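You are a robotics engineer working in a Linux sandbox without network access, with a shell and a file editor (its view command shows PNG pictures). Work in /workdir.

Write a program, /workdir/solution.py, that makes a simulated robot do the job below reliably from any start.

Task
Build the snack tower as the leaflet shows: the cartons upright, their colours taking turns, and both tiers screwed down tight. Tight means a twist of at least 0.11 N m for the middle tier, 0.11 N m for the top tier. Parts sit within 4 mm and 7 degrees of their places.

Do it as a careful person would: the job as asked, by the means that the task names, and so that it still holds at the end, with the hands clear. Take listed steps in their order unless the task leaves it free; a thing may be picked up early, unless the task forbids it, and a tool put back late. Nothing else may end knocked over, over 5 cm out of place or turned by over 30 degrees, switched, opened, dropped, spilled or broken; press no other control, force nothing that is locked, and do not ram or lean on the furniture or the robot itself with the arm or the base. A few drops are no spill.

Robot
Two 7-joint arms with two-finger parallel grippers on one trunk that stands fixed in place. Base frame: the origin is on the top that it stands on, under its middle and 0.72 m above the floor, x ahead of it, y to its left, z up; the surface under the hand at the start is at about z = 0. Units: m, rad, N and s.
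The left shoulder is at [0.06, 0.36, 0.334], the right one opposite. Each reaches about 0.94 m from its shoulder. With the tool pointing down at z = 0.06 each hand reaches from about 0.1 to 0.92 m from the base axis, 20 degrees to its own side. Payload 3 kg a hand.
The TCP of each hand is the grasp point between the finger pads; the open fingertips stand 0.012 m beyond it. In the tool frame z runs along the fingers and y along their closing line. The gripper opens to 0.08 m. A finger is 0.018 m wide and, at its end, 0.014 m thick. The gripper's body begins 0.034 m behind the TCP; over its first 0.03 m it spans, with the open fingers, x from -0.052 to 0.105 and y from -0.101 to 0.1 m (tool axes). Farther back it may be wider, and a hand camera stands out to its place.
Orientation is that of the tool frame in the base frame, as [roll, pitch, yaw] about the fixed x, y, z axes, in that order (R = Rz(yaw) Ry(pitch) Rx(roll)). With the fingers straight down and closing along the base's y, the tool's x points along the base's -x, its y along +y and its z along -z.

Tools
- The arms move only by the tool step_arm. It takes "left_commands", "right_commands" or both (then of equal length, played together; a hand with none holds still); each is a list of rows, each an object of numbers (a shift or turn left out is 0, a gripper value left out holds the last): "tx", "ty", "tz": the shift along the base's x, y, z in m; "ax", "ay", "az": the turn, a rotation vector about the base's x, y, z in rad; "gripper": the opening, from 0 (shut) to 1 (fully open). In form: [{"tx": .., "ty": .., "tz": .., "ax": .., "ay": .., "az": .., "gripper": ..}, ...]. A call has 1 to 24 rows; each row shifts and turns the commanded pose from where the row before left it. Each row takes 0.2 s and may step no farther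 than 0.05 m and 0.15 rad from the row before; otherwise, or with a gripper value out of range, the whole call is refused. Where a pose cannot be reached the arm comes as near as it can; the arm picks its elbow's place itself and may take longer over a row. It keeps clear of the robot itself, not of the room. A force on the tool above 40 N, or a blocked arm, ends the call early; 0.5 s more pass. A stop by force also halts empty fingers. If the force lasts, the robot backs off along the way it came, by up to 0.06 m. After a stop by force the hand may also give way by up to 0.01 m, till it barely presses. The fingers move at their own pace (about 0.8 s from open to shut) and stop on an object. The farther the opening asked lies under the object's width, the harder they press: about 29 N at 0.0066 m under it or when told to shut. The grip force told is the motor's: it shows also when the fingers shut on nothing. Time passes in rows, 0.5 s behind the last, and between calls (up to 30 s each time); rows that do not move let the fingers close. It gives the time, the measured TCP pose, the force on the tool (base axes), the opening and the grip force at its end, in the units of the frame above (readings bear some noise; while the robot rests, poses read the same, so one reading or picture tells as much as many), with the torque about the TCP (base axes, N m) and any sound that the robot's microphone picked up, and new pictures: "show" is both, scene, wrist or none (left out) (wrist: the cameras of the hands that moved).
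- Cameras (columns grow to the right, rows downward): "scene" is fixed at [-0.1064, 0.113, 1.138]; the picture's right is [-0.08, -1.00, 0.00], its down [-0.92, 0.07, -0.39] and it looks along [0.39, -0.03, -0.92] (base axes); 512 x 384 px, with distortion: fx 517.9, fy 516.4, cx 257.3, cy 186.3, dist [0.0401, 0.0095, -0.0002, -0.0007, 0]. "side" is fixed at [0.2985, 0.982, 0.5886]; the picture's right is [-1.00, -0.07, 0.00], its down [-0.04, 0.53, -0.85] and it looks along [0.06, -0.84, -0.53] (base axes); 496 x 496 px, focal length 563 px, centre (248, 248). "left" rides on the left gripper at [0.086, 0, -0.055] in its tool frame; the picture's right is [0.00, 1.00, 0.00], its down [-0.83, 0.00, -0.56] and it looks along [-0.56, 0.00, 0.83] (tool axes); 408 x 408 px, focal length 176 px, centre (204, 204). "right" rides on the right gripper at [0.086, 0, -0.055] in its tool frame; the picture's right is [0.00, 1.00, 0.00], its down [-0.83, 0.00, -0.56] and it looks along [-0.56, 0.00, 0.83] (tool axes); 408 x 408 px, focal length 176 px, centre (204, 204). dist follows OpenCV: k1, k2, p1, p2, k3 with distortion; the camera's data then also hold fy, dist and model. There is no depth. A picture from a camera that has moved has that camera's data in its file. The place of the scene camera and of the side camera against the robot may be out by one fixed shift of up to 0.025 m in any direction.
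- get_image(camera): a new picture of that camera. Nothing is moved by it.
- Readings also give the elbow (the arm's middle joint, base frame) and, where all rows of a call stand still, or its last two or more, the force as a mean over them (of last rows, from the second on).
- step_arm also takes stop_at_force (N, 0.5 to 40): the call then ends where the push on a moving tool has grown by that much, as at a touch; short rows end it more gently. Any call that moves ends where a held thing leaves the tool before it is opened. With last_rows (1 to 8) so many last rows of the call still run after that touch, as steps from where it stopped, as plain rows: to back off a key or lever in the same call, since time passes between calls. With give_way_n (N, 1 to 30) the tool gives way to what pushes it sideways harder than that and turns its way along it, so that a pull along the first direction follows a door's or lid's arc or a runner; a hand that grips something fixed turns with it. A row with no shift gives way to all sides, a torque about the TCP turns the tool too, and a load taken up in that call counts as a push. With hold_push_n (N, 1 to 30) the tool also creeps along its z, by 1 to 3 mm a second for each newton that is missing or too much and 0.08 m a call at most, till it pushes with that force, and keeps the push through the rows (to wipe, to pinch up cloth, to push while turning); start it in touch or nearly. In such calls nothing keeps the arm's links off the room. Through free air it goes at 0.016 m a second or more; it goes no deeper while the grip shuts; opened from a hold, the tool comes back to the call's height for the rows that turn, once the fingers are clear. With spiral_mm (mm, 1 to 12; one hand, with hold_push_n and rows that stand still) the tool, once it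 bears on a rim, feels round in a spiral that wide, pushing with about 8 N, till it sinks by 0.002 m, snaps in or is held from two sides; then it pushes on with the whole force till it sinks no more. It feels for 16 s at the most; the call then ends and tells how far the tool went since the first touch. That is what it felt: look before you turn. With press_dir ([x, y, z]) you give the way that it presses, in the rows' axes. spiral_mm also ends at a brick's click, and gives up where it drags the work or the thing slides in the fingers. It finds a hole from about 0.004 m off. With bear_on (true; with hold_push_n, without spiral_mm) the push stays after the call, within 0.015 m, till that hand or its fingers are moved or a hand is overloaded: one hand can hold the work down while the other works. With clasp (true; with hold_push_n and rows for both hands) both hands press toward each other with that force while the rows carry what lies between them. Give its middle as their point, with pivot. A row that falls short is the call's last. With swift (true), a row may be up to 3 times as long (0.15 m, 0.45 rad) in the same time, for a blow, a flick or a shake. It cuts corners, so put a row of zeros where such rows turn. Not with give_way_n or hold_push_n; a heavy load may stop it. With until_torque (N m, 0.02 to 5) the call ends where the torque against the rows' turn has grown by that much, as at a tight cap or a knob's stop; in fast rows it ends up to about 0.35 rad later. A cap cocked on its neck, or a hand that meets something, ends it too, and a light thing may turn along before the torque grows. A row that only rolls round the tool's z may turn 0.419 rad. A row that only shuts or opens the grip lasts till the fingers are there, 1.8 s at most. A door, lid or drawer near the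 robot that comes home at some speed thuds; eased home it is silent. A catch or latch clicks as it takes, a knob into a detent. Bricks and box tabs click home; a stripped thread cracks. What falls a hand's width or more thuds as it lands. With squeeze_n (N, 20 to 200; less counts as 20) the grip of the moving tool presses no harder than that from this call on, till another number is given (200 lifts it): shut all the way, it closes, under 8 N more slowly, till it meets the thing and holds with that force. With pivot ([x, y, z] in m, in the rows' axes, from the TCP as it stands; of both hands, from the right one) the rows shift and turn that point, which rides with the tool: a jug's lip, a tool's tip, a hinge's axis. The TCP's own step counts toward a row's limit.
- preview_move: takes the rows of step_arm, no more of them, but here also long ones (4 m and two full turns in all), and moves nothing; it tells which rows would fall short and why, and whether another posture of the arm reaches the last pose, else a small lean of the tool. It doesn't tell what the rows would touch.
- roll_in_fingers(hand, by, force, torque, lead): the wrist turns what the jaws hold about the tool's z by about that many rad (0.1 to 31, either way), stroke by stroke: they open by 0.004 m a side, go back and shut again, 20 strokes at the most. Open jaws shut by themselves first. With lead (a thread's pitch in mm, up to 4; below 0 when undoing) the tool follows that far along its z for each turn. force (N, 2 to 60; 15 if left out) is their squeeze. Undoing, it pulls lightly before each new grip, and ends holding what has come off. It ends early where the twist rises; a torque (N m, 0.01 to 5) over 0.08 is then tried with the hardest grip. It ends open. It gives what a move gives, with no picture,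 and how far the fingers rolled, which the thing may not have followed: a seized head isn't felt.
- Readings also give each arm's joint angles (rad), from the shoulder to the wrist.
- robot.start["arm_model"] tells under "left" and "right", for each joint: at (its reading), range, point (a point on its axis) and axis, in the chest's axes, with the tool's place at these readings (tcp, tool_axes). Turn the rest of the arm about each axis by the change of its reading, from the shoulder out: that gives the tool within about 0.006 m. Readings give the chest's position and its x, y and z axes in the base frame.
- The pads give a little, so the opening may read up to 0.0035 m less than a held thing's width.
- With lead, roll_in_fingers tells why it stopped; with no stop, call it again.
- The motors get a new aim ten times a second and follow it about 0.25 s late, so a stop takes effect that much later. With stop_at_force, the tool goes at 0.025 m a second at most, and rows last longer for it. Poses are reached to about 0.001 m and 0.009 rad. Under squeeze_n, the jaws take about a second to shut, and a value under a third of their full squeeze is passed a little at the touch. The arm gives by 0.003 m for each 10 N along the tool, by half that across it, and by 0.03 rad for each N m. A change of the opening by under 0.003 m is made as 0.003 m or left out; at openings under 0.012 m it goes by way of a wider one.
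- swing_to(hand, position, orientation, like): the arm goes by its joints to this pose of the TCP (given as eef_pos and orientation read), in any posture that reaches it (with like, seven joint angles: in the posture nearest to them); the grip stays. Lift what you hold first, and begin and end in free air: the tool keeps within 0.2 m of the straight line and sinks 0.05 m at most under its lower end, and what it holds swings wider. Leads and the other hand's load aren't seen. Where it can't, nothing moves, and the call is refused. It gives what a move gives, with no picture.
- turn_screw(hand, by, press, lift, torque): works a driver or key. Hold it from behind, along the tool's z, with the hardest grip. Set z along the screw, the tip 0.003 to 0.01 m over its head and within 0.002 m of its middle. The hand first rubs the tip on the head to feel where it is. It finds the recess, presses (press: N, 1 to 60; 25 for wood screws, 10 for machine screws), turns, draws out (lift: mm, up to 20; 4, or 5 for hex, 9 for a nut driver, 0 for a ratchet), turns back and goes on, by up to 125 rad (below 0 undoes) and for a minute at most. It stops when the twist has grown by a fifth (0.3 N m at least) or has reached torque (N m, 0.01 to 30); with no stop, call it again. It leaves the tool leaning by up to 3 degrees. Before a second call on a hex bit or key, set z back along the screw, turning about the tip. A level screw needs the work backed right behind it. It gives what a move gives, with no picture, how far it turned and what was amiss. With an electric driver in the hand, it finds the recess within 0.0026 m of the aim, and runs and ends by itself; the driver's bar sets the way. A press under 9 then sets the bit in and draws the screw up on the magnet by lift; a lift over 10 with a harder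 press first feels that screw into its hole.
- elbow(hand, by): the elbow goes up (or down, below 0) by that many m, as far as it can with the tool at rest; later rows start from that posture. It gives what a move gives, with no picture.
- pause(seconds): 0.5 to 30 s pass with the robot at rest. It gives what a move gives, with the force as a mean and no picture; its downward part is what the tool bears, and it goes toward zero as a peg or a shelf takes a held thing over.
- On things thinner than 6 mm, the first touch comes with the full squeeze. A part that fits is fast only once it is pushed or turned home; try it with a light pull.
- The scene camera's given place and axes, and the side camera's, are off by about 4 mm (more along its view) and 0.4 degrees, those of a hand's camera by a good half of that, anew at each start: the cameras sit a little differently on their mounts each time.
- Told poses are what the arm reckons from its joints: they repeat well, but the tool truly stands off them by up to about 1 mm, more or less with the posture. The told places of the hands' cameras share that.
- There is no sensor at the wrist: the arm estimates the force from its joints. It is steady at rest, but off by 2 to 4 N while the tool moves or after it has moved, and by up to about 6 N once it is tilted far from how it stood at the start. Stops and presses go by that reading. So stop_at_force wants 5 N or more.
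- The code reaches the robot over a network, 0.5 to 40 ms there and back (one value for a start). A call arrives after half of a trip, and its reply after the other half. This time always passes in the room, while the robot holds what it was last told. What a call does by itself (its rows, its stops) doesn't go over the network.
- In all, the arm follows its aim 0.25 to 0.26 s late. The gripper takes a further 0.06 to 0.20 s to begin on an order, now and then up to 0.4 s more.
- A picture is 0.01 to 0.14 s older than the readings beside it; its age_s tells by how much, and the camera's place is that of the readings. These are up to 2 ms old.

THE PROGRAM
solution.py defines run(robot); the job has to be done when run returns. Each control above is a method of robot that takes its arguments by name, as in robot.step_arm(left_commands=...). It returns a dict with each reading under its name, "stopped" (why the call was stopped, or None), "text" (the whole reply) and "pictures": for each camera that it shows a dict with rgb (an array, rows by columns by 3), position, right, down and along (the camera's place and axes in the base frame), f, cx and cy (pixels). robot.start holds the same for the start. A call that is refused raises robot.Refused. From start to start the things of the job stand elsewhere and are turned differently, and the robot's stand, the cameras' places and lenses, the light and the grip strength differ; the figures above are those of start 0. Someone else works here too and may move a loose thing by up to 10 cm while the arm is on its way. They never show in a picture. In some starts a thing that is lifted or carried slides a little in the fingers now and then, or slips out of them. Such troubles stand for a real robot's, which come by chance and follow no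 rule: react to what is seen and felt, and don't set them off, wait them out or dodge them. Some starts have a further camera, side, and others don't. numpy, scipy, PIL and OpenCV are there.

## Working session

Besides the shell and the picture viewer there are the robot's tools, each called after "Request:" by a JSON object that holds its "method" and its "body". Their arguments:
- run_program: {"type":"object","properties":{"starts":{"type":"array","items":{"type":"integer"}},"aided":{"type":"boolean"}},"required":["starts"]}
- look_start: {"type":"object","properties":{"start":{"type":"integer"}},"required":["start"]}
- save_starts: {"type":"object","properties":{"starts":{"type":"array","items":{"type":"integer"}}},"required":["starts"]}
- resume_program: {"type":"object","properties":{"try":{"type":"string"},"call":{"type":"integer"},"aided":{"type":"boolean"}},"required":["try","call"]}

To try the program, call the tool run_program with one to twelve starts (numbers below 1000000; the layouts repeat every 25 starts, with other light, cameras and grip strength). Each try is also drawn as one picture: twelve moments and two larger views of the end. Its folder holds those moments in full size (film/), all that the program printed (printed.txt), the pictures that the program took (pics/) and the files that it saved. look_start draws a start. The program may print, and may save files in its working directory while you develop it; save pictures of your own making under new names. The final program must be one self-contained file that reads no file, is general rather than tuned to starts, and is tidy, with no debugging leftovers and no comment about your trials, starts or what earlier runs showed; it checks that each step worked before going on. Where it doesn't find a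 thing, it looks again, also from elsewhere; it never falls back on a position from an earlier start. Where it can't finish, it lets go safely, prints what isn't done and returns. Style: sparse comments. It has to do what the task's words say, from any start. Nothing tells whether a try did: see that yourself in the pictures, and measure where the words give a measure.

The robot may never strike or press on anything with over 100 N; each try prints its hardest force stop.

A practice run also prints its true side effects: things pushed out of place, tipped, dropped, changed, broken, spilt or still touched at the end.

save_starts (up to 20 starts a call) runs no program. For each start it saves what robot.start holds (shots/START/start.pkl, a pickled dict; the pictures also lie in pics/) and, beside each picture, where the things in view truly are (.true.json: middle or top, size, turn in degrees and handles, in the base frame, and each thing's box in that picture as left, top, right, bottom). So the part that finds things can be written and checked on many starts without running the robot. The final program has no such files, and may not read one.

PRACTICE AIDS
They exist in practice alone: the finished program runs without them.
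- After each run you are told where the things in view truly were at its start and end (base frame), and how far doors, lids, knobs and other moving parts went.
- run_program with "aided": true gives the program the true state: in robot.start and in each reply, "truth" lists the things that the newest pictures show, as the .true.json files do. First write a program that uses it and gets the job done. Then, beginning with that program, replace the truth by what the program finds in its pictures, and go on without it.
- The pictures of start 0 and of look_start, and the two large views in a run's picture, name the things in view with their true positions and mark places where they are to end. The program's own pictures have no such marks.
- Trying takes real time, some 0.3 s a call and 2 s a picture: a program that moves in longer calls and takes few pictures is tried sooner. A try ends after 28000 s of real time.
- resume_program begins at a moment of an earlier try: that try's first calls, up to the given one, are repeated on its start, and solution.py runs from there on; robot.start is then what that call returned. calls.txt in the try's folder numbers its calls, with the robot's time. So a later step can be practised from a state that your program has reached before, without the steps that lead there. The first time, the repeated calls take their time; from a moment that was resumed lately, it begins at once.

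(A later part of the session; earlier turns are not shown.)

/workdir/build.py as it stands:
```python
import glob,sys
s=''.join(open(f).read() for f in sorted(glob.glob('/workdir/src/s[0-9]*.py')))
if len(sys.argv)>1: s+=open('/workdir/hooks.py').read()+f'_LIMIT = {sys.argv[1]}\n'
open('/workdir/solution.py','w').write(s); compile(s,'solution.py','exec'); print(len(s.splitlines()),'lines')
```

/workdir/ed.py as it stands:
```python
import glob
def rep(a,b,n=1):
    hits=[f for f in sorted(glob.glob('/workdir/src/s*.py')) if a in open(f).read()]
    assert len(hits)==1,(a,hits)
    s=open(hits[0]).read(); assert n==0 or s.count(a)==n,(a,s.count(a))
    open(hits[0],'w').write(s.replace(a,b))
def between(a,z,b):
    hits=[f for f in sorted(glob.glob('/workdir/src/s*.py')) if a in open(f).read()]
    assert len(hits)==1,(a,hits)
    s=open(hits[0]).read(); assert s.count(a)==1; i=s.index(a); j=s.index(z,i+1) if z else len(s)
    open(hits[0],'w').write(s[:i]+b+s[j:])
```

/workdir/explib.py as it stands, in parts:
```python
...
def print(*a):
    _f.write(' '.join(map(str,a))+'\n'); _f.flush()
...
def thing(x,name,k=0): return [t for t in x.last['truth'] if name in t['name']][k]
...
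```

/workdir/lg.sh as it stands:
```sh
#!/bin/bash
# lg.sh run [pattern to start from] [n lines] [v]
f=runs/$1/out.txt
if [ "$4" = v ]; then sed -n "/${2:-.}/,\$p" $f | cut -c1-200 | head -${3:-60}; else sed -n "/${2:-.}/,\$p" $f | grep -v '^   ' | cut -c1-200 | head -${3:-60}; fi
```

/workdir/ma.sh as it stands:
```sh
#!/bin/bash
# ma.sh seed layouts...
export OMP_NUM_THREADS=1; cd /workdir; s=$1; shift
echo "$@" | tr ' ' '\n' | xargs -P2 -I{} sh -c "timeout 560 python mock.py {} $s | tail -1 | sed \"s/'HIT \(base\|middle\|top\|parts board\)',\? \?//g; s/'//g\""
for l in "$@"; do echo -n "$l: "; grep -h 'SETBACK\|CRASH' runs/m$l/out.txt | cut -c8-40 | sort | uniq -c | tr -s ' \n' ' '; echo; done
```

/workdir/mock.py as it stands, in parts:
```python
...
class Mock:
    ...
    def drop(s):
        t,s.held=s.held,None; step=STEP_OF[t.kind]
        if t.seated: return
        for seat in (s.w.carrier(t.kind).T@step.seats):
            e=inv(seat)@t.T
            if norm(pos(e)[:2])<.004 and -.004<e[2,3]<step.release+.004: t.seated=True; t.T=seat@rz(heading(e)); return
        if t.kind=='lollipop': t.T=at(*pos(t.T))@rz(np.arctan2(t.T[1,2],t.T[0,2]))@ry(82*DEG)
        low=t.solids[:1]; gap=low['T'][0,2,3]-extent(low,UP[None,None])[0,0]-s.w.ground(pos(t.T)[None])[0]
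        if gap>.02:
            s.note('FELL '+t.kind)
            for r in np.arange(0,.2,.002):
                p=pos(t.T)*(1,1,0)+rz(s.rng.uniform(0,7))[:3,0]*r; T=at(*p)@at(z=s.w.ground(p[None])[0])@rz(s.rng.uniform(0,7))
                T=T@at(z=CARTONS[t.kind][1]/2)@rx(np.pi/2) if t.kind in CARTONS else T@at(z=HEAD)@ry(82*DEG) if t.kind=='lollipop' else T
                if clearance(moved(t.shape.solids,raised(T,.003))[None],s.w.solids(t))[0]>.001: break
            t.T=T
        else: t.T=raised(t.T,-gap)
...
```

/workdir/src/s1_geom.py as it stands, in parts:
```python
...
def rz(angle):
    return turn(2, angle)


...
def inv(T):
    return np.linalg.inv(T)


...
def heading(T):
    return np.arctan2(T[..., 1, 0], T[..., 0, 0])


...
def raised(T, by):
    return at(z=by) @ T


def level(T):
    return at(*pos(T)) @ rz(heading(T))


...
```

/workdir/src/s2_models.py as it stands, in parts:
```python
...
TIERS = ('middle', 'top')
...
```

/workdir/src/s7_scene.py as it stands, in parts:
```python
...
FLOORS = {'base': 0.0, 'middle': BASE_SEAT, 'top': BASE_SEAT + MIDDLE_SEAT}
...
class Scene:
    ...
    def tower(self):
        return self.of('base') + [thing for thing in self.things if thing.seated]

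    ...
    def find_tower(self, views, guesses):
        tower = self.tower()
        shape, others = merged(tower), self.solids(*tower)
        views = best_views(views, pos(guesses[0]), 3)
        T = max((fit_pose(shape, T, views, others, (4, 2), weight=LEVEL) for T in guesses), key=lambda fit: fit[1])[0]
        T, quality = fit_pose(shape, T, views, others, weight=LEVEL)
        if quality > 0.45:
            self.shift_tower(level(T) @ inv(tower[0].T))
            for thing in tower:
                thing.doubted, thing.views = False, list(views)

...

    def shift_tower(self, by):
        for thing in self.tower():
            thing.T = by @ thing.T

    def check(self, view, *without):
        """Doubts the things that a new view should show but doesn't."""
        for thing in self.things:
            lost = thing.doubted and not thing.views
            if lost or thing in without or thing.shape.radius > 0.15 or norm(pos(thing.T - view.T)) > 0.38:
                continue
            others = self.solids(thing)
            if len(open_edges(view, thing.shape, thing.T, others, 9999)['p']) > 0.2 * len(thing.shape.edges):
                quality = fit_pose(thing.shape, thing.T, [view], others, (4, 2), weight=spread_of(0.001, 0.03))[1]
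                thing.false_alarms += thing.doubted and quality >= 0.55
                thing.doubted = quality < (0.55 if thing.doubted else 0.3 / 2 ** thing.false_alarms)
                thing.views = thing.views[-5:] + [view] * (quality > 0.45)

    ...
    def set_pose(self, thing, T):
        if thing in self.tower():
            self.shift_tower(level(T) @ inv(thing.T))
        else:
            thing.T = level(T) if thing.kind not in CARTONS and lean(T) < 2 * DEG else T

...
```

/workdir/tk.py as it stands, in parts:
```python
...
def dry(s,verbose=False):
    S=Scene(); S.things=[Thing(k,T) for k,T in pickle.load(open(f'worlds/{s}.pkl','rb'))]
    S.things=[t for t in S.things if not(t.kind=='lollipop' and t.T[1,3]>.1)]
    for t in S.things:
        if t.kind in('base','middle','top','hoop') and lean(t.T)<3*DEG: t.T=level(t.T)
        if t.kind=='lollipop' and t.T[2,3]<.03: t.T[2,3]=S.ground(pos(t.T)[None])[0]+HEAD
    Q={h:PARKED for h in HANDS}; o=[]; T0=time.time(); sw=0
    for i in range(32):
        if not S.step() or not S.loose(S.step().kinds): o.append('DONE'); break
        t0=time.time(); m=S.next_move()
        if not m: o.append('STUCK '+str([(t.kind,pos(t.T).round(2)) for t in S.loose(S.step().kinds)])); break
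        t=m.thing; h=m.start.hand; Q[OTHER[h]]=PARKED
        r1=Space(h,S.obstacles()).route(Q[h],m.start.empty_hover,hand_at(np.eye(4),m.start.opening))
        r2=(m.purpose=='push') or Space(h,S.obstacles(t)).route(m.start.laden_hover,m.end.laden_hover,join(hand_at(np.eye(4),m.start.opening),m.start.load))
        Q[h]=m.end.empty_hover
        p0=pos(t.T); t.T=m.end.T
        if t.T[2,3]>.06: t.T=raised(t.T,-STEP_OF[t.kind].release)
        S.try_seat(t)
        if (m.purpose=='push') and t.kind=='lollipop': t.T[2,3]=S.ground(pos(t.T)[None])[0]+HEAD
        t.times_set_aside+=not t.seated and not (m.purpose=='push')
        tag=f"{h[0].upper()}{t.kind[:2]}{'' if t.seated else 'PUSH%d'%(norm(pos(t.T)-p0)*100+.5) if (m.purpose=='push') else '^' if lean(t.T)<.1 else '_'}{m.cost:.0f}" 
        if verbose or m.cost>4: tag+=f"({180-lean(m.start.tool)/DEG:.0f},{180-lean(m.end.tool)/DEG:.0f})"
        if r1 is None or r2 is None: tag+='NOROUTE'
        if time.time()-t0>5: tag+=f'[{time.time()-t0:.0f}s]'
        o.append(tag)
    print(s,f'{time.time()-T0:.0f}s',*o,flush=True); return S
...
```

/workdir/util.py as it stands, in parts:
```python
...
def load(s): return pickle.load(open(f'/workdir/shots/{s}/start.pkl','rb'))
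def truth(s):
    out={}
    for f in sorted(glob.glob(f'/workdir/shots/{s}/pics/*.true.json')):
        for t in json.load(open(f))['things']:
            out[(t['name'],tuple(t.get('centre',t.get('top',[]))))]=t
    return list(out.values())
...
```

```bash
cd /workdir && for l in 2 5; do ./lg.sh m$l "MOVE seat middle" 400 | sed -n '8,$p' | grep -m1 -B7 -A9 SETBACK | cut -c1-210; echo; done; ./lg.sh m12 "MOVE seat top" 400 | grep -v look | cut -c1-170 | tail -12; echo; ./lg.sh m6 "MOVE seat top" 400 | grep -v look | cut -c1-170 | head -12
```

```text
  look v76 0.2s hold q0.91 (0.4 0.1 -0.1|0.1 -0.3 0.0) err(0.1 -0.1 0.1) tilt 0.0/0;
MOCK HIT base
MOVE seat pink[0.306 0.147 0.036] lean 1 -> [ 0.38  -0.062  0.144] lean 0 right cost 0.2 w38 tilt 1/0 [0.3s] real 31
  look v78 0.2s pink q0.94 d(0.1 -0.0 -0.0|0.0 0.1 -0.3) err(-0.0 0.0 0.1) tilt 0.7/1; DOUBT middle[ 0.34 -0.09  0.11] DOUBT red[ 0.28 -0.11  0.06]
SETBACK things are not where they were
  look v79 0.2s
MOVE seat pink[0.362 0.151 0.036] lean 0 -> [ 0.312 -0.06   0.144] lean 0 left cost 0.2 w38 tilt 0/0 [0.3s] real 32
  look v80 0.2s pink q0.93 d(-0.0 0.1 -0.0|-0.0 0.3 -0.3) err(-0.2 0.0 0.1) tilt 0.2/1;
  look v81 0.2s pink q0.92 d(0.0 0.0 -0.1|0.0 -0.2 -0.1) err(-0.1 0.0 -0.0) tilt 0.4/1;
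  look v82 0.2s hold q0.88 (-0.0 -0.0 0.1|-0.0 0.6 -0.0) err(0.0 0.0 -0.1) tilt 2.0/2;
 PUT seat pink[0.363 0.151 0.152] lean 2 -> [ 0.312 -0.06   0.144] lean 0 left cost 0.0 w38 tilt 1 [0.0s]
  look v83 0.2s hold q0.90 (-0.1 -0.0 0.1|-0.0 0.6 -0.0) err(-0.0 -0.0 -0.1) tilt 0.6/1; middle q0.71 d(-1.1 1.0 -1.7|0.0 0.0 0.1) err(-1.0 0.5 2.9) tilt 0.0/0;
  look v84 0.2s hold q0.90 (-0.1 -0.0 0.1|-0.0 0.6 -0.0) err(0.0 -0.0 -0.1) tilt 0.0/0; middle q0.80 d(0.4 -0.1 -0.9|0.0 0.0 -0.2) err(-0.6 0.4 2.0) tilt 0.0/0;
  look v85 0.2s hold q0.87 (-0.1 -0.0 0.1|-0.0 0.6 -0.0) err(-0.0 -0.0 -0.1) tilt 0.1/0;

MOVE seat yellow[0.281 0.353 0.036] lean 1 -> [0.293 0.035 0.144] lean 0 right cost 0.5 w38 tilt 1/0 [0.5s] real 32
  look v88 0.1s yellow q0.90 d(-0.0 -0.0 -0.1|-0.1 0.2 -0.3) err(0.0 0.1 0.1) tilt 1.1/1;
  look v89 0.1s yellow q0.91 d(-0.0 -0.0 0.1|-0.1 0.1 -0.0) err(-0.0 0.0 0.2) tilt 0.9/1;
  look v90 0.1s hold q0.90 (0.1 -0.0 0.2|-0.1 -0.1 -0.1) err(0.1 0.0 0.0) tilt 1.3/1;
 PUT seat yellow[0.281 0.354 0.152] lean 1 -> [0.293 0.035 0.144] lean 0 right cost 0.0 w38 tilt 0 [0.0s]
  look v91 0.2s hold q0.92 (0.1 -0.0 0.2|-0.2 -0.1 -0.1) err(-0.1 -0.0 -0.0) tilt 0.7/1; middle q0.56 d(-1.3 -3.2 -0.3|0.0 0.0 1.1) err(-0.2 -0.1 4.5) tilt 0.0/0;
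  look v92 0.2s hold q0.91 (0.2 -0.0 0.2|-0.1 -0.2 -0.1) err(-0.1 -0.0 0.0) tilt 0.1/0; middle q0.56 d(0.0 0.0 0.0|0.0 0.0 0.0) err(-0.2 -0.1 4.5) tilt 0.0/0; DOUBT base[ 0.25  0.   -0.  ] DOUBT middl
SETBACK things are not where they were
  look v93 0.2s hold q0.92 (0.2 -0.0 0.1|-0.1 -0.1 -0.1) err(0.1 -0.1 -0.0) tilt 15.1/15; DOUBT base[ 0.25  0.   -0.  ] DOUBT teal[0.22 0.05 0.06] DOUBT teal[ 0.23 -0.05  0.06] DOUBT red[ 0.19 -0.01  
  look v94 0.2s hold q0.92 (0.2 -0.0 0.1|-0.1 -0.1 -0.1) err(0.1 -0.0 -0.0) tilt 15.1/15; DOUBT base[ 0.25  0.   -0.  ] DOUBT teal[0.22 0.05 0.06] DOUBT red[ 0.19 -0.01  0.06] DOUBT red[0.28 0.06 0.06
  look v95 0.2s hold q0.88 (0.1 -0.0 0.2|-0.2 -0.1 -0.1) err(0.0 0.1 0.0) tilt 9.9/10; DOUBT base[ 0.25  0.   -0.  ] DOUBT red[ 0.19 -0.01  0.06] DOUBT red[0.28 0.06 0.06]
 FOUND [0.8s] missing {}
 PUT seat yellow[0.278 0.117 0.195] lean 10 -> [ 0.284 -0.035  0.144] lean 0 right cost 0.1 w38 tilt 0 [0.0s]
  look v96 0.2s hold q0.92 (0.1 -0.0 0.2|-0.1 -0.1 -0.1) err(0.0 -0.1 0.0) tilt 0.7/1; middle q0.82 d(0.9 -0.6 -3.8|0.0 0.0 -0.0) err(0.6 -0.3 0.8) tilt 0.0/0;
  look v97 0.2s hold q0.92 (0.2 -0.0 0.2|-0.1 -0.1 -0.1) err(0.1 -0.1 0.0) tilt 0.0/0; middle q0.46 d(2.5 -0.8 4.1|0.0 0.0 -1.1) err(3.1 -1.1 4.9) tilt 0.0/0;
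  look v98 0.2s hold q0.89 (0.1 -0.0 0.2|-0.1 -0.5 -0.1) err(-0.1 0.1 0.0) tilt 0.4/0;
MOCK HIT middle

 FOUND [0.5s] missing {'lollipop': 1}
 FOUND [0.6s] missing {'lollipop': 1}
 FOUND [0.7s] missing {'lollipop': 1}
 FOUND [0.9s] missing {'lollipop': 1}
 FOUND [0.9s] missing {'lollipop': 1}
 FOUND [0.9s] missing {'lollipop': 1}
 FOUND [0.9s] missing {'lollipop': 1}
 FOUND [1.0s] missing {'lollipop': 1}
 FOUND [1.1s] missing {'lollipop': 1}
 FOUND [1.4s] missing {'lollipop': 1}
 FOUND [1.3s] missing {'lollipop': 1}
END ['base', 'middle', 'top', 'teal', 'teal', 'teal', 'red', 'red', 'red', 'pink', 'pink', 'yellow', 'yellow', 'lollipop', 'lollipop', 'hoop'] real 132 cpu 130

MOVE seat top[ 0.529 -0.297  0.009] lean 8 -> [ 0.316 -0.084  0.183] lean 0 right cost 0.1 w40 tilt 8/0 [0.0s] real 84
 PUT seat top[ 0.529 -0.297  0.125] lean 8 -> [ 0.316 -0.084  0.183] lean 0 right cost 0.1 w40 tilt 0 [0.0s]
MOVE seat lollipop[ 0.324 -0.51   0.014] lean 89 -> [ 0.309 -0.072  0.266] lean 0 right cost 3.5 w21 tilt 0/89 [0.1s] real 87
SETBACK things are not where they were
MOVE seat lollipop[ 0.324 -0.513  0.018] lean 86 -> [ 0.309 -0.072  0.266] lean 0 right cost 1.8 w21 tilt 20/66 [0.1s] real 87
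 PUT seat lollipop[ 0.326 -0.514  0.134] lean 88 -> [ 0.309 -0.072  0.266] lean 0 right cost 1.0 w21 tilt 66 [0.0s]
  stick [179, 180] d(-1.9 3.0 1.2|-1.3 -0.8 0.0) tip(-1.0 1.5 1.2) shifts ['(-0.5 -0.1 0.2)', '(-0.1 -0.2 -0.1)'] err(-0.3 0.1 0.0) tilt 1.5/2
MOCK HIT top
 SEATED lollipop (0.3 -0.6 0.4|0.0 0.0 -0.0)
MOVE None [0.9s] real 90
 FOUND [0.8s] lollipop[ 0.17 -0.42  0.01] q0.93 missing {'side table': 1, 'lollipop': 1}
MOVE None [1.1s] real 92
```

```bash
cd /workdir && export OMP_NUM_THREADS=1 && python - <<'E'
from ed import *
rep("            self.shift_tower(level(T) @ inv(tower[0].T))","            self.set_pose(tower[0], T)")
between("    def shift_tower(self, by):","    def check(self","")
rep('''            self.shift_tower(level(T) @ inv(thing.T))
''','''            shift = raised(level(T), FLOORS[thing.kind] - T[2, 3]) @ inv(thing.T)
            for part in self.tower():
                part.T = shift @ part.T
''')
s=open('mock.py').read().replace("t.seated=True; t.T=seat@rz(heading(e)); return","t.seated=True; t.T=raised(seat@rz(heading(e)),.0045*(t.kind in TIERS)); return")
open('mock.py','w').write(s)
from util import *
import numpy as np
for s in range(25):
    T=truth(s); print(s,[tuple(np.round(t['centre'],2).tolist())+(round(t.get('yaw',0)-90),) for t in T if 'lollipop' in t['name'] and 'centre' in t], [np.round(t['centre'][:2],2).tolist() for t in T if 'tower base' in t['name']], '|',[np.round(T[:3,3],2).tolist() for f in glob.glob(f'worlds/{s}.pkl') for k,T in pickle.load(open(f,'rb')) if k=='lollipop'] if s in(6,12) else '')
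E
```

```text
0 [(0.2, -0.29, 0.01, -116), (0.44, -0.25, 0.02, -257), (0.33, -0.37, 0.01, -262)] [[0.32, 0.14]] | 
1 [(0.23, -0.5, 0.01, 15), (0.32, -0.49, 0.02, -85), (0.23, -0.56, 0.01, -75)] [[0.33, -0.1]] | 
2 [(0.35, -0.52, 0.02, 86), (0.16, -0.5, 0.01, -110), (0.22, -0.49, 0.01, -139)] [[0.34, -0.1]] | 
3 [(0.33, -0.28, 0.02, -93), (0.27, -0.36, 0.02, -82), (0.26, -0.28, 0.01, 43)] [[0.39, 0.06]] | 
4 [(0.28, -0.36, 0.02, -258), (0.34, -0.3, 0.02, -144), (0.4, -0.2, 0.02, 35)] [[0.37, 0.1]] | 
5 [(0.24, -0.42, 0.01, 30), (0.3, -0.3, 0.02, -176), (0.23, -0.36, 0.01, -93)] [[0.25, 0.0]] | 
6 [(0.32, -0.48, 0.02, -87), (0.17, -0.44, 0.01, 79), (0.35, -0.62, 0.01, 72)] [[0.32, -0.08]] | [[0.17, -0.42, 0.01], [0.32, -0.51, 0.01], [0.4, 0.22, 0.03]]
7 [(0.16, -0.52, 0.01, -60), (0.23, -0.46, 0.01, -74), (0.32, -0.53, 0.05, -168)] [[0.3, -0.08]] | 
8 [(0.28, -0.33, 0.02, -96), (0.36, -0.43, 0.02, -7), (0.33, -0.48, 0.01, -152)] [[0.35, -0.0]] | 
9 [(0.3, -0.4, 0.01, 69), (0.41, -0.3, 0.02, -5), (0.31, -0.47, 0.01, -210)] [[0.36, 0.01]] | 
10 [(0.33, -0.53, 0.02, -52), (0.43, -0.33, 0.02, -94), (0.25, -0.45, 0.01, 30)] [[0.29, -0.09]] | 
11 [(0.31, -0.45, 0.02, 25), (0.29, -0.37, 0.02, -81), (0.22, -0.35, 0.01, -71)] [[0.34, -0.01]] | 
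12 [(0.25, -0.37, 0.01, -172), (0.18, -0.29, 0.01, -138), (0.3, -0.28, 0.02, 90)] [[0.34, 0.11]] | [[0.17, -0.31, 0.01], [0.22, -0.38, 0.01], [0.3, -0.25, 0.02]]
13 [(0.17, -0.27, 0.01, -215), (0.34, -0.32, 0.02, -97), (0.32, -0.39, 0.01, 40)] [[0.34, 0.09]] | 
14 [(0.24, -0.41, 0.01, -152), (0.43, -0.29, 0.02, 85), (0.35, -0.43, 0.02, -127)] [[0.34, 0.0]] | 
15 [(0.18, -0.36, 0.01, -118), (0.24, -0.27, 0.02, -98), (0.42, -0.18, 0.02, -74)] [[0.32, 0.09]] | 
16 [(0.22, -0.35, 0.01, 64), (0.24, -0.49, 0.01, 23), (0.23, -0.4, 0.01, -81)] [[0.32, 0.02]] | 
17 [(0.22, -0.48, 0.01, 50), (0.29, -0.4, 0.02, -266), (0.32, -0.26, 0.02, -58)] [[0.31, 0.0]] | 
18 [(0.38, -0.43, 0.02, -208), (0.22, -0.51, 0.01, -61), (0.46, -0.39, 0.02, 48)] [[0.36, -0.08]] | 
19 [(0.22, -0.29, 0.01, -87), (0.42, -0.16, 0.02, -62), (0.35, -0.39, 0.02, -265)] [[0.27, 0.08]] | 
20 [(0.22, -0.32, 0.01, -80), (0.3, -0.42, 0.02, 73), (0.32, -0.31, 0.02, -144)] [[0.32, 0.03]] | 
21 [(0.32, -0.37, 0.02, -263), (0.17, -0.4, 0.01, -101), (0.3, -0.28, 0.02, -81)] [[0.31, 0.07]] | 
22 [(0.23, -0.35, 0.02, 84), (0.34, -0.26, 0.02, 70), (0.25, -0.29, 0.02, -58)] [[0.29, 0.09]] | 
23 [(0.22, -0.3, 0.01, -45), (0.27, -0.38, 0.02, -195), (0.34, -0.12, 0.02, 52)] [[0.36, 0.13]] | 
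24 [(0.24, -0.35, 0.02, -267), (0.3, -0.37, 0.02, -77), (0.22, -0.4, 0.01, -105)] [[0.35, 0.03]] | 
```

```bash
cd /workdir && ./ma.sh 0 2 5 && python build.py 3300
```

```text
5 0 left: [] turned [19, 19] calls 411 setbacks 8 aside 3 push 1 [LIMIT, ] 58s
2 0 left: [lollipop] turned [19, 19] calls 386 setbacks 5 aside 2 push 0 [] 59s
2:  5 things are not where they were 
5:  7 no place to watch from 1 things are not where they were 
2278 lines
```

Request:
{"method": "run_program", "body": {"starts": [22,24,14,8,2,12], "aided": true}}

```text
start 22: the program ran to its end; ended at 1055 s after 763 calls; force stops 0; side effects: none; picture: runs/022_start22/film.png
truly, at the start (base frame, m): gold tower base middle [0.294, 0.088, 0.062], turned 7.0 degrees; red biscuit carton middle [0.281, 0.484, 0.052], turned 150.0 degrees; teal biscuit carton middle [0.25, 0.351, 0.052], turned 23.0 degrees; red biscuit carton middle [0.339, 0.544, 0.052], turned -40.0 degrees; teal biscuit carton middle [0.364, 0.306, 0.052], turned -151.0 degrees; red biscuit carton middle [0.21, 0.429, 0.052], turned 90.0 degrees; teal biscuit carton middle [0.38, 0.443, 0.052], turned -155.0 degrees; pink sweet carton middle [0.26, 0.417, 0.036], turned 178.0 degrees; yellow sweet carton middle [0.239, 0.269, 0.036], turned -81.0 degrees; pink sweet carton middle [0.413, 0.402, 0.036], turned -4.0 degrees; yellow sweet carton middle [0.314, 0.273, 0.036], turned 109.0 degrees; purple ribbon hoop middle [0.371, -0.395, 0.019], turned 176.0 degrees; orange lollipop middle [0.234, -0.352, 0.015], turned 174.0 degrees; orange lollipop middle [0.344, -0.265, 0.015], turned 160.0 degrees; orange lollipop middle [0.252, -0.286, 0.015], turned 32.0 degrees; middle tier middle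 [0.196, -0.129, 0.047], turned -82.0 degrees
truly, at the end (base frame, m): gold tower base middle [0.292, 0.09, 0.062], turned 4.0 degrees; red biscuit carton middle [0.242, 0.056, 0.064], turned 123.0 degrees; teal biscuit carton middle [0.238, 0.116, 0.064], turned -115.0 degrees; red biscuit carton middle [0.347, 0.063, 0.064], turned -116.0 degrees; teal biscuit carton middle [0.343, 0.123, 0.064], turned 123.0 degrees; red biscuit carton middle [0.288, 0.151, 0.064], turned -176.0 degrees; teal biscuit carton middle [0.297, 0.029, 0.064], turned -177.0 degrees; pink sweet carton middle [0.27, 0.132, 0.146], turned -153.0 degrees; yellow sweet carton middle [0.249, 0.068, 0.146], turned 118.0 degrees; pink sweet carton middle [0.315, 0.048, 0.146], turned -153.0 degrees; yellow sweet carton middle [0.334, 0.112, 0.146], turned -63.0 degrees; purple ribbon hoop middle [0.292, 0.094, 0.043], turned -175.0 degrees; orange lollipop middle [0.303, 0.097, 0.232], turned -150.0 degrees; orange lollipop middle [0.279, 0.098, 0.232], turned -155.0 degrees; orange lollipop middle [0.29, 0.076, 0.232], turned -172.0 degrees; middle tier middle [0.292, 0.09, 0.151], turned -18.0 degrees
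The snack tower is built.

start 24: the program ran to its end; ended at 1628 s after 1067 calls; force stops 0; side effects: none; picture: runs/022_start24/film.png
truly, at the start (base frame, m): gold tower base middle [0.354, 0.027, 0.062], turned 11.0 degrees; red biscuit carton middle [0.46, 0.446, 0.052], turned 111.0 degrees; teal biscuit carton middle [0.39, 0.418, 0.052], turned -178.0 degrees; red biscuit carton middle [0.435, 0.239, 0.052], turned -90.0 degrees; teal biscuit carton middle [0.348, 0.339, 0.052], turned 84.0 degrees; red biscuit carton middle [0.426, 0.367, 0.052], turned -148.0 degrees; teal biscuit carton middle [0.193, 0.165, 0.011], turned 123.0 degrees; pink sweet carton middle [0.207, 0.347, 0.009], turned -63.0 degrees; yellow sweet carton middle [0.375, 0.263, 0.036], turned 1.0 degrees; pink sweet carton middle [0.286, 0.421, 0.036], turned -42.0 degrees; yellow sweet carton middle [0.299, 0.178, 0.036], turned -144.0 degrees; purple ribbon hoop middle [0.46, -0.454, 0.017], turned -72.0 degrees; orange lollipop middle [0.24, -0.347, 0.015], turned -177.0 degrees; orange lollipop middle [0.297, -0.368, 0.015], turned 13.0 degrees; orange lollipop middle [0.222, -0.403, 0.01], turned -15.0 degrees; middle tier middle [0.251, -0.189, 0.047], turned -175.0 degrees
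truly, at the end (base frame, m): gold tower base middle [0.354, 0.027, 0.062], turned 11.0 degrees; red biscuit carton middle [0.365, -0.033, 0.064], turned 11.0 degrees; teal biscuit carton middle [0.411, 0.008, 0.064], turned -108.0 degrees; red biscuit carton middle [0.4, 0.066, 0.064], turned -49.0 degrees; teal biscuit carton middle [0.342, 0.087, 0.064], turned 10.0 degrees; red biscuit carton middle [0.296, 0.048, 0.064], turned 71.0 degrees; teal biscuit carton middle [0.308, -0.013, 0.064], turned -49.0 degrees; pink sweet carton middle [0.37, 0.073, 0.146], turned -20.0 degrees; yellow sweet carton middle [0.398, 0.012, 0.146], turned -110.0 degrees; pink sweet carton middle [0.337, -0.018, 0.146], turned 161.0 degrees; yellow sweet carton middle [0.308, 0.043, 0.146], turned -110.0 degrees; purple ribbon hoop middle [0.357, 0.032, 0.043], turned 131.0 degrees; orange lollipop middle [0.33, 0.027, 0.191], turned 1.0 degrees; orange lollipop middle [0.365, 0.038, 0.232], turned 164.0 degrees; orange lollipop middle [0.357, 0.015, 0.232], turned 25.0 degrees; middle tier middle [0.354, 0.027, 0.151], turned 115.0 degrees
Not done: 1 x lollipop

start 14: the program ran to its end; ended at 784 s after 541 calls; force stops 0; side effects: none; picture: runs/022_start14/film.png
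truly, at the start (base frame, m): gold tower base middle [0.341, 0.005, 0.062], turned -87.0 degrees; red biscuit carton middle [0.45, 0.439, 0.052], turned 102.0 degrees; teal biscuit carton middle [0.261, 0.371, 0.052], turned 87.0 degrees; red biscuit carton middle [0.505, 0.147, 0.047], turned 164.0 degrees; teal biscuit carton middle [0.248, 0.237, 0.052], turned -174.0 degrees; red biscuit carton middle [0.445, 0.371, 0.052], turned -120.0 degrees; teal biscuit carton middle [0.367, 0.406, 0.052], turned -5.0 degrees; pink sweet carton middle [0.402, 0.284, 0.036], turned 65.0 degrees; yellow sweet carton middle [0.264, 0.313, 0.036], turned 133.0 degrees; pink sweet carton middle [0.268, 0.44, 0.036], turned 99.0 degrees; yellow sweet carton middle [0.317, 0.181, 0.036], turned 46.0 degrees; purple ribbon hoop middle [0.467, -0.425, 0.019], turned -155.0 degrees; orange lollipop middle [0.237, -0.414, 0.007], turned -62.0 degrees; orange lollipop middle [0.431, -0.293, 0.015], turned 175.0 degrees; orange lollipop middle [0.354, -0.429, 0.015], turned -37.0 degrees; middle tier middle [0.296, -0.23, 0.047], turned 30.0 degrees
truly, at the end (base frame, m): gold tower base middle [0.341, 0.004, 0.062], turned -89.0 degrees; red biscuit carton middle [0.312, -0.049, 0.064], turned -29.0 degrees; teal biscuit carton middle [0.28, 0.003, 0.064], turned -89.0 degrees; red biscuit carton middle [0.31, 0.057, 0.064], turned 31.0 degrees; teal biscuit carton middle [0.373, -0.048, 0.064], turned -150.0 degrees; red biscuit carton middle [0.402, 0.005, 0.064], turned 91.0 degrees; teal biscuit carton middle [0.371, 0.058, 0.064], turned -29.0 degrees; pink sweet carton middle [0.382, 0.029, 0.146], turned -59.0 degrees; yellow sweet carton middle [0.316, 0.045, 0.146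], turned 32.0 degrees; pink sweet carton middle [0.3, -0.021, 0.146], turned 121.0 degrees; yellow sweet carton middle [0.366, -0.037, 0.146], turned 31.0 degrees; purple ribbon hoop middle [0.338, 0.0, 0.043], turned -30.0 degrees; orange lollipop middle [0.351, -0.005, 0.232], turned 173.0 degrees; orange lollipop middle [0.341, 0.018, 0.232], turned -167.0 degrees; orange lollipop middle [0.328, -0.004, 0.232], turned 2.0 degrees; middle tier middle [0.341, 0.004, 0.151], turned 166.0 degrees
The snack tower is built.

start 8: the program ran to its end; ended at 951 s after 650 calls; force stops 0; side effects: none; picture: runs/022_start8/film.png
truly, at the start (base frame, m): gold tower base middle [0.353, -0.004, 0.062], turned 4.0 degrees; red biscuit carton middle [0.448, 0.304, 0.052], turned 22.0 degrees; teal biscuit carton middle [0.241, 0.323, 0.052], turned 75.0 degrees; red biscuit carton middle [0.417, 0.226, 0.052], turned 2.0 degrees; teal biscuit carton middle [0.334, 0.289, 0.052], turned 151.0 degrees; red biscuit carton middle [0.284, 0.235, 0.052], turned 64.0 degrees; teal biscuit carton middle [0.357, 0.333, 0.052], turned -2.0 degrees; pink sweet carton middle [0.458, 0.353, 0.036], turned 17.0 degrees; yellow sweet carton middle [0.422, 0.474, 0.009], turned 169.0 degrees; pink sweet carton middle [0.251, 0.411, 0.036], turned 85.0 degrees; yellow sweet carton middle [0.363, 0.393, 0.036], turned 149.0 degrees; purple ribbon hoop middle [0.479, -0.399, 0.019], turned 176.0 degrees; orange lollipop middle [0.276, -0.327, 0.015], turned -6.0 degrees; orange lollipop middle [0.359, -0.432, 0.015], turned 83.0 degrees; orange lollipop middle [0.327, -0.479, 0.01], turned -62.0 degrees; middle tier middle [0.34, -0.223, 0.047], turned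 -88.0 degrees
truly, at the end (base frame, m): gold tower base middle [0.354, -0.002, 0.062], turned 2.0 degrees; red biscuit carton middle [0.406, 0.03, 0.064], turned 122.0 degrees; teal biscuit carton middle [0.301, -0.034, 0.064], turned -59.0 degrees; red biscuit carton middle [0.356, -0.062, 0.064], turned 2.0 degrees; teal biscuit carton middle [0.351, 0.059, 0.064], turned 2.0 degrees; red biscuit carton middle [0.3, 0.026, 0.064], turned -117.0 degrees; teal biscuit carton middle [0.408, -0.032, 0.064], turned -118.0 degrees; pink sweet carton middle [0.332, -0.044, 0.146], turned 153.0 degrees; yellow sweet carton middle [0.31, 0.02, 0.146], turned 62.0 degrees; pink sweet carton middle [0.375, 0.041, 0.146], turned 153.0 degrees; yellow sweet carton middle [0.397, -0.023, 0.146], turned 63.0 degrees; purple ribbon hoop middle [0.348, 0.001, 0.043], turned -119.0 degrees; orange lollipop middle [0.343, -0.008, 0.232], turned -1.0 degrees; orange lollipop middle [0.352, 0.013, 0.232], turned 178.0 degrees; orange lollipop middle [0.367, -0.007, 0.232], turned -112.0 degrees; middle tier middle [0.354, -0.002, 0.151], turned 18.0 degrees
The snack tower is built.

start 2: the program ran to its end; ended at 1092 s after 800 calls; force stops 0; side effects: none; picture: runs/022_start2/film.png
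truly, at the start (base frame, m): gold tower base middle [0.343, -0.095, 0.062], turned 162.0 degrees; red biscuit carton middle [0.342, 0.076, 0.052], turned -152.0 degrees; teal biscuit carton middle [0.333, 0.31, 0.052], turned 33.0 degrees; red biscuit carton middle [0.507, 0.077, 0.039], turned -98.0 degrees; teal biscuit carton middle [0.49, 0.423, 0.024], turned 74.0 degrees; red biscuit carton middle [0.438, 0.276, 0.052], turned -111.0 degrees; teal biscuit carton middle [0.262, 0.145, 0.052], turned 87.0 degrees; pink sweet carton middle [0.361, 0.151, 0.036], turned 88.0 degrees; yellow sweet carton middle [0.252, 0.25, 0.036], turned -97.0 degrees; pink sweet carton middle [0.305, 0.147, 0.036], turned -56.0 degrees; yellow sweet carton middle [0.207, 0.108, 0.009], turned 60.0 degrees; purple ribbon hoop middle [0.506, -0.518, 0.019], turned -4.0 degrees; orange lollipop middle [0.353, -0.517, 0.015], turned 176.0 degrees; orange lollipop middle [0.155, -0.498, 0.007], turned -20.0 degrees; orange lollipop middle [0.216, -0.489, 0.007], turned -49.0 degrees; middle tier middle [0.315, -0.318, 0.047], turned -3.0 degrees
truly, at the end (base frame, m): gold tower base middle [0.343, -0.095, 0.062], turned 162.0 degrees; red biscuit carton middle [0.363, -0.037, 0.064], turned 162.0 degrees; teal biscuit carton middle [0.302, -0.05, 0.064], turned -138.0 degrees; red biscuit carton middle [0.384, -0.142, 0.064], turned 42.0 degrees; teal biscuit carton middle [0.324, -0.153, 0.064], turned 161.0 degrees; red biscuit carton middle [0.284, -0.107, 0.064], turned 103.0 degrees; teal biscuit carton middle [0.403, -0.083, 0.064], turned -79.0 degrees; pink sweet carton middle [0.297, -0.106, 0.146], turned 104.0 degrees; yellow sweet carton middle [0.332, -0.049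, 0.146], turned 14.0 degrees; pink sweet carton middle [0.39, -0.085, 0.146], turned -76.0 degrees; yellow sweet carton middle [0.354, -0.143, 0.146], turned 12.0 degrees; purple ribbon hoop middle [0.339, -0.095, 0.043], turned -78.0 degrees; orange lollipop middle [0.334, -0.084, 0.232], turned -94.0 degrees; orange lollipop middle [0.336, -0.107, 0.232], turned -107.0 degrees; orange lollipop middle [0.358, -0.093, 0.232], turned 177.0 degrees; middle tier middle [0.343, -0.095, 0.151], turned -31.0 degrees
The snack tower is built.

start 12: the program ran to its end; ended at 1114 s after 727 calls; force stops 0; side effects: none; picture: runs/022_start12/film.png
truly, at the start (base frame, m): gold tower base middle [0.344, 0.114, 0.062], turned -87.0 degrees; red biscuit carton middle [0.247, 0.449, 0.052], turned 164.0 degrees; teal biscuit carton middle [0.345, 0.541, 0.052], turned 101.0 degrees; red biscuit carton middle [0.427, 0.316, 0.052], turned -87.0 degrees; teal biscuit carton middle [0.37, 0.43, 0.052], turned -118.0 degrees; red biscuit carton middle [0.339, 0.335, 0.052], turned -120.0 degrees; teal biscuit carton middle [0.445, 0.477, 0.052], turned 143.0 degrees; pink sweet carton middle [0.279, 0.593, 0.019], turned 22.0 degrees; yellow sweet carton middle [0.247, 0.379, 0.036], turned 59.0 degrees; pink sweet carton middle [0.238, 0.311, 0.036], turned -124.0 degrees; yellow sweet carton middle [0.261, 0.219, 0.009], turned 169.0 degrees; purple ribbon hoop middle [0.526, -0.262, 0.019], turned 177.0 degrees; orange lollipop middle [0.251, -0.374, 0.007], turned -82.0 degrees; orange lollipop middle [0.184, -0.294, 0.007], turned -48.0 degrees; orange lollipop middle [0.296, -0.277, 0.015], turned 180.0 degrees; middle tier middle [0.237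, -0.107, 0.047], turned -65.0 degrees
truly, at the end (base frame, m): gold tower base middle [0.345, 0.113, 0.062], turned -90.0 degrees; red biscuit carton middle [0.315, 0.166, 0.064], turned -149.0 degrees; teal biscuit carton middle [0.377, 0.166, 0.064], turned -30.0 degrees; red biscuit carton middle [0.406, 0.113, 0.064], turned 90.0 degrees; teal biscuit carton middle [0.285, 0.112, 0.064], turned 90.0 degrees; red biscuit carton middle [0.315, 0.061, 0.064], turned 150.0 degrees; teal biscuit carton middle [0.376, 0.061, 0.064], turned 30.0 degrees; pink sweet carton middle [0.386, 0.139, 0.146], turned 121.0 degrees; yellow sweet carton middle [0.37, 0.072, 0.146], turned 32.0 degrees; pink sweet carton middle [0.304, 0.088, 0.146], turned -58.0 degrees; yellow sweet carton middle [0.321, 0.154, 0.146], turned -149.0 degrees; purple ribbon hoop middle [0.342, 0.111, 0.043], turned -29.0 degrees; orange lollipop middle [0.357, 0.123, 0.232], turned -140.0 degrees; orange lollipop middle [0.184, -0.294, 0.007], turned -48.0 degrees; orange lollipop middle [0.347, 0.102, 0.232], turned -21.0 degrees; middle tier middle [0.345, 0.113, 0.151], turned -13.0 degrees
Not done: 1 x lollipop
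```

```bash
cd /workdir
cp -r src src_022; cat > sm.sh <<'E'
#!/bin/bash
cd /workdir; for d in runs/$1_start*; do echo -n "${d#runs/}: aside $(grep -c 'PUT aside' $d/out.txt) push $(grep -c 'MOVE push' $d/out.txt) $(grep END $d/out.txt | grep -o 'real.*') |"; grep -h 'SETBACK\|CRASH' $d/out.txt | cut -c8-40 | sort | uniq -c | tr -s ' \n' ' '; echo; done
E
chmod +x sm.sh; ./sm.sh 022; grep -h "stick \[" runs/022*/out.txt | sed 's/shifts//; s/[][,'"'"']//g' | cut -c1-170
```

```text
022_start12: aside 2 push 1 real 1840 cpu 101 | 1 a swing fell short: stopped (lef 1 stopped in row 3 (left hand): th 2 things are not where they were 
022_start14: aside 0 push 6 real 1443 cpu 59 | 1 it did not go in 2 swing_to was refused: it found n 1 things are not where they were 
022_start2: aside 1 push 0 real 2017 cpu 61 | 4 it did not go in 8 the stick did not go in 6 things are not where they were 
022_start22: aside 3 push 0 real 2014 cpu 74 | 1 it did not go in 26 no place to watch from 8 the stick did not go in 5 things are not where they were 
022_start24: aside 6 push 33 real 2770 cpu 140 | 9 it did not go in 16 swing_to was refused: it found n 1 the stick did not go in 30 things are not where they were 
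022_start8: aside 0 push 3 real 1798 cpu 75 | 2 it did not go in 7 things are not where they were 
  stick 140 141 d(1.0 1.2 0.6|3.3 -4.5 -0.1) tip(6.2 5.0 0.9)  (0.4 2.1 -0.2) (0.0 -1.3 0.7) err(0.9 1.5 -1.0) tilt 5.7/6
  stick 153 154 d(-1.3 -2.1 1.6|1.4 -1.7 0.0) tip(0.6 -0.4 1.7)  (0.7 -0.3 0.5) (0.7 -0.2 -0.3) err(-0.2 -0.1 0.3) tilt 2.1/0
  stick 113 114 d(2.1 -0.3 -0.6|2.0 2.2 -0.0) tip(-0.4 1.9 -0.5)  (0.7 1.2 -0.7) (0.4 1.2 -0.7) err(2.7 0.0 -1.6) tilt 2.9/1
  stick 120 121 d(1.2 2.2 -0.4|0.8 1.8 -0.0) tip(-0.9 3.1 -0.3)  (0.9 2.0 -0.4) (0.8 1.5 -0.4) err(1.6 2.2 -0.5) tilt 2.0/1
  stick 141 142 d(0.5 2.0 -0.8|-0.0 0.6 -0.0) tip(-0.2 2.0 -0.8)  (0.6 1.3 -0.7) (0.4 1.0 -0.6) err(2.1 1.2 -1.0) tilt 0.6/0
  stick 145 146 d(1.3 -1.1 -0.2|0.6 2.4 -0.0) tip(-1.4 -0.5 -0.1)  (0.5 0.5 -0.6) (-0.2 0.1 -0.7) err(0.4 -0.5 -1.4) tilt 2.6/2
  stick 152 153 d(0.3 0.8 -0.5|-2.6 -0.7 -0.0) tip(1.1 -2.2 -0.4)  (0.7 0.6 -0.5) (0.2 0.7 -0.3) err(1.2 -1.0 -0.9) tilt 2.8/1
  stick 155 156 d(0.6 0.1 -0.5|3.1 1.6 0.0) tip(-1.3 3.7 -0.4)  (0.9 0.4 -1.3) (0.9 0.8 -0.3) err(2.1 0.8 -1.3) tilt 3.3/4
  stick 158 159 d(-0.1 -0.7 1.6|0.8 -0.5 -0.0) tip(0.5 0.2 1.6)  (-0.1 1.0 1.1) (0.6 1.0 -0.5) err(1.2 0.6 0.1) tilt 0.8/1
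  stick 165 166 d(0.1 -1.0 2.8|-2.7 -38.3 -4.6) tip(40.5 -5.5 16.9)  (-0.3 0.1 -0.5) (-0.0 1.0 -0.3) err(14.6 -14.0 1.1) tilt 38.3/31
  stick 174 175 d(0.3 -0.9 -1.2|-0.5 -2.4 0.0) tip(3.1 -1.5 -1.1)  (0.4 0.2 -0.9) (0.1 0.7 -0.8) err(2.7 -1.1 -1.3) tilt 2.3/2
  stick 177 178 d(0.5 -0.3 0.4|1.2 4.9 0.0) tip(-5.1 1.0 0.6)  (0.9 0.0 -0.6) (-0.1 0.3 -0.8) err(2.6 -1.8 -1.4) tilt 4.7/8
  stick 180 181 d(-0.2 1.0 1.3|6.9 3.6 -0.0) tip(-4.4 8.9 1.9)  (0.8 -0.1 -0.8) (0.9 0.0 -0.6) err(-0.3 0.6 -0.3) tilt 7.9/5
  stick 183 184 d(0.1 -0.1 -0.0|-1.1 3.4 0.0) tip(-3.8 -1.4 0.1)  (0.7 -0.2 -1.0) (0.6 0.0 -0.4) err(-1.6 0.2 -1.1) tilt 3.4/3
  stick 188 189 d(0.0 -0.1 -0.2|3.5 0.4 -0.1) tip(-0.4 3.8 -0.1)  (0.5 -0.2 -0.8) (0.6 0.0 -0.4) err(-2.2 1.0 -0.8) tilt 3.1/6
  stick 191 192 d(0.2 0.7 0.3|4.1 -3.4 0.2) tip(4.0 5.4 0.5)  (1.0 0.5 -0.7) (0.5 1.2 -0.4) err(-0.3 1.8 -0.7) tilt 5.0/6
  stick 200 201 d(0.7 0.2 -1.9|0.7 -3.2 0.1) tip(4.4 0.9 -1.7)  (0.6 0.1 -0.4) (0.0 0.9 -0.5) err(1.0 0.0 -1.0) tilt 3.3/4
  stick 137 138 d(1.6 0.9 -0.1|-0.2 1.4 0.0) tip(-0.0 0.6 -0.1)  (1.0 1.2 -0.7) (0.3 1.0 -1.2) err(-0.1 0.7 -1.6) tilt 1.1/0
  stick 144 145 d(0.8 2.1 0.3|0.7 1.1 -0.0) tip(-0.5 2.8 0.3)  (1.1 1.9 -0.6) (0.1 0.8 -1.0) err(-1.0 1.2 -1.0) tilt 1.1/1
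  stick 158 159 d(-0.5 1.4 1.7|-2.2 -5.9 -0.0) tip(6.2 -1.2 2.1)  (1.0 0.4 -0.6) (0.6 1.0 -0.3) err(2.0 0.8 0.1) tilt 6.1/2
  stick 161 162 d(2.4 -0.3 -1.0|-2.8 2.6 0.0) tip(-0.5 -3.5 -0.9)  (0.9 0.9 -0.2) (0.3 1.3 -0.0) err(2.6 -0.2 -0.9) tilt 3.8/7
  stick 164 165 d(1.5 0.3 0.1|0.2 -5.9 0.1) tip(8.2 0.5 0.4)  (1.0 0.4 -0.6) (0.5 1.2 -0.2) err(7.4 0.3 -0.2) tilt 6.0/4
  stick 180 181 d(0.3 -0.2 0.7|-1.8 -0.5 -0.0) tip(0.8 -2.3 0.7)  (1.3 0.3 -0.5) (0.3 1.7 0.1) err(-0.9 -1.8 -0.3) tilt 1.9/1
  stick 183 184 d(-0.2 2.0 -0.5|-4.0 -1.7 -0.0) tip(1.8 -2.5 -0.3)  (1.3 0.3 -0.5) (0.5 1.7 -0.1) err(0.1 -2.0 -1.3) tilt 4.3/2
  stick 186 187 d(-1.1 -0.4 0.7|0.9 -5.7 0.1) tip(5.4 0.6 1.0)  (0.5 0.1 -0.6) (0.3 1.0 -0.1) err(2.9 -1.2 -0.5) tilt 5.5/7
  stick 189 190 d(-1.3 -0.6 -0.5|-2.1 -1.1 0.0) tip(-0.0 -3.0 -0.5)  (0.4 -0.0 -0.4) (0.3 1.3 -0.0) err(1.1 -3.8 -1.3) tilt 2.3/12
  stick 192 193 d(2.5 1.1 -0.2|-0.9 -1.7 0.0) tip(4.5 0.1 -0.2)  (1.1 0.2 -0.5) (-0.1 1.4 0.3) err(6.0 -2.7 -1.5) tilt 2.0/15
  stick 208 209 d(0.5 -0.8 -0.8|-2.0 -0.3 0.0) tip(0.8 -3.0 -0.8)  (1.6 0.7 -0.2) (0.7 1.6 -1.1) err(-0.9 -0.5 -1.1) tilt 2.3/2
  stick 200 201 d(0.6 -0.1 1.1|0.8 0.0 -0.0) tip(0.6 0.9 1.1)  (1.0 0.9 -0.7) (0.5 1.0 -0.5) err(0.9 -0.1 -0.1) tilt 0.9/1
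  stick 238 239 d(-0.5 -0.2 -1.4|-0.2 -0.1 -0.0) tip(-0.3 -0.5 -1.4)  (-0.1 -0.1 -0.2) (1.0 -0.2 -0.5) err(-0.5 -1.8 -1.1) tilt 0.2/1
  stick 269 270 d(0.1 1.3 2.2|1.8 -3.8 -0.0) tip(4.4 3.3 2.4)  (0.7 0.5 -0.6) (0.7 1.1 -0.9) err(6.1 3.4 -4.7) tilt 4.2/1
  stick 272 273 d(-0.8 0.8 1.5|4.3 -4.8 -0.1) tip(4.7 5.7 1.9)  (1.0 0.7 -1.1) (0.6 0.9 -0.7) err(7.3 4.9 -3.2) tilt 6.6/4
  stick 165 166 d(0.1 -0.2 -0.8|2.6 0.0 -0.0) tip(0.1 2.8 -0.7)  (0.6 1.0 -0.3) (-0.1 1.0 -0.7) err(0.3 0.1 -0.6) tilt 2.3/2
  stick 175 176 d(-0.1 -1.0 -1.0|0.1 -3.9 0.0) tip(4.4 -0.9 -0.9)  (0.5 -0.6 -0.1) (0.0 -0.2 -0.1) err(0.5 -1.8 -0.3) tilt 3.7/3
  stick 189 190 d(1.5 2.0 -1.0|-0.6 3.5 -0.0) tip(-2.6 1.4 -0.9)  (-0.1 1.7 -1.1) (0.2 1.1 -0.6) err(1.9 0.7 -1.1) tilt 3.5/2
```

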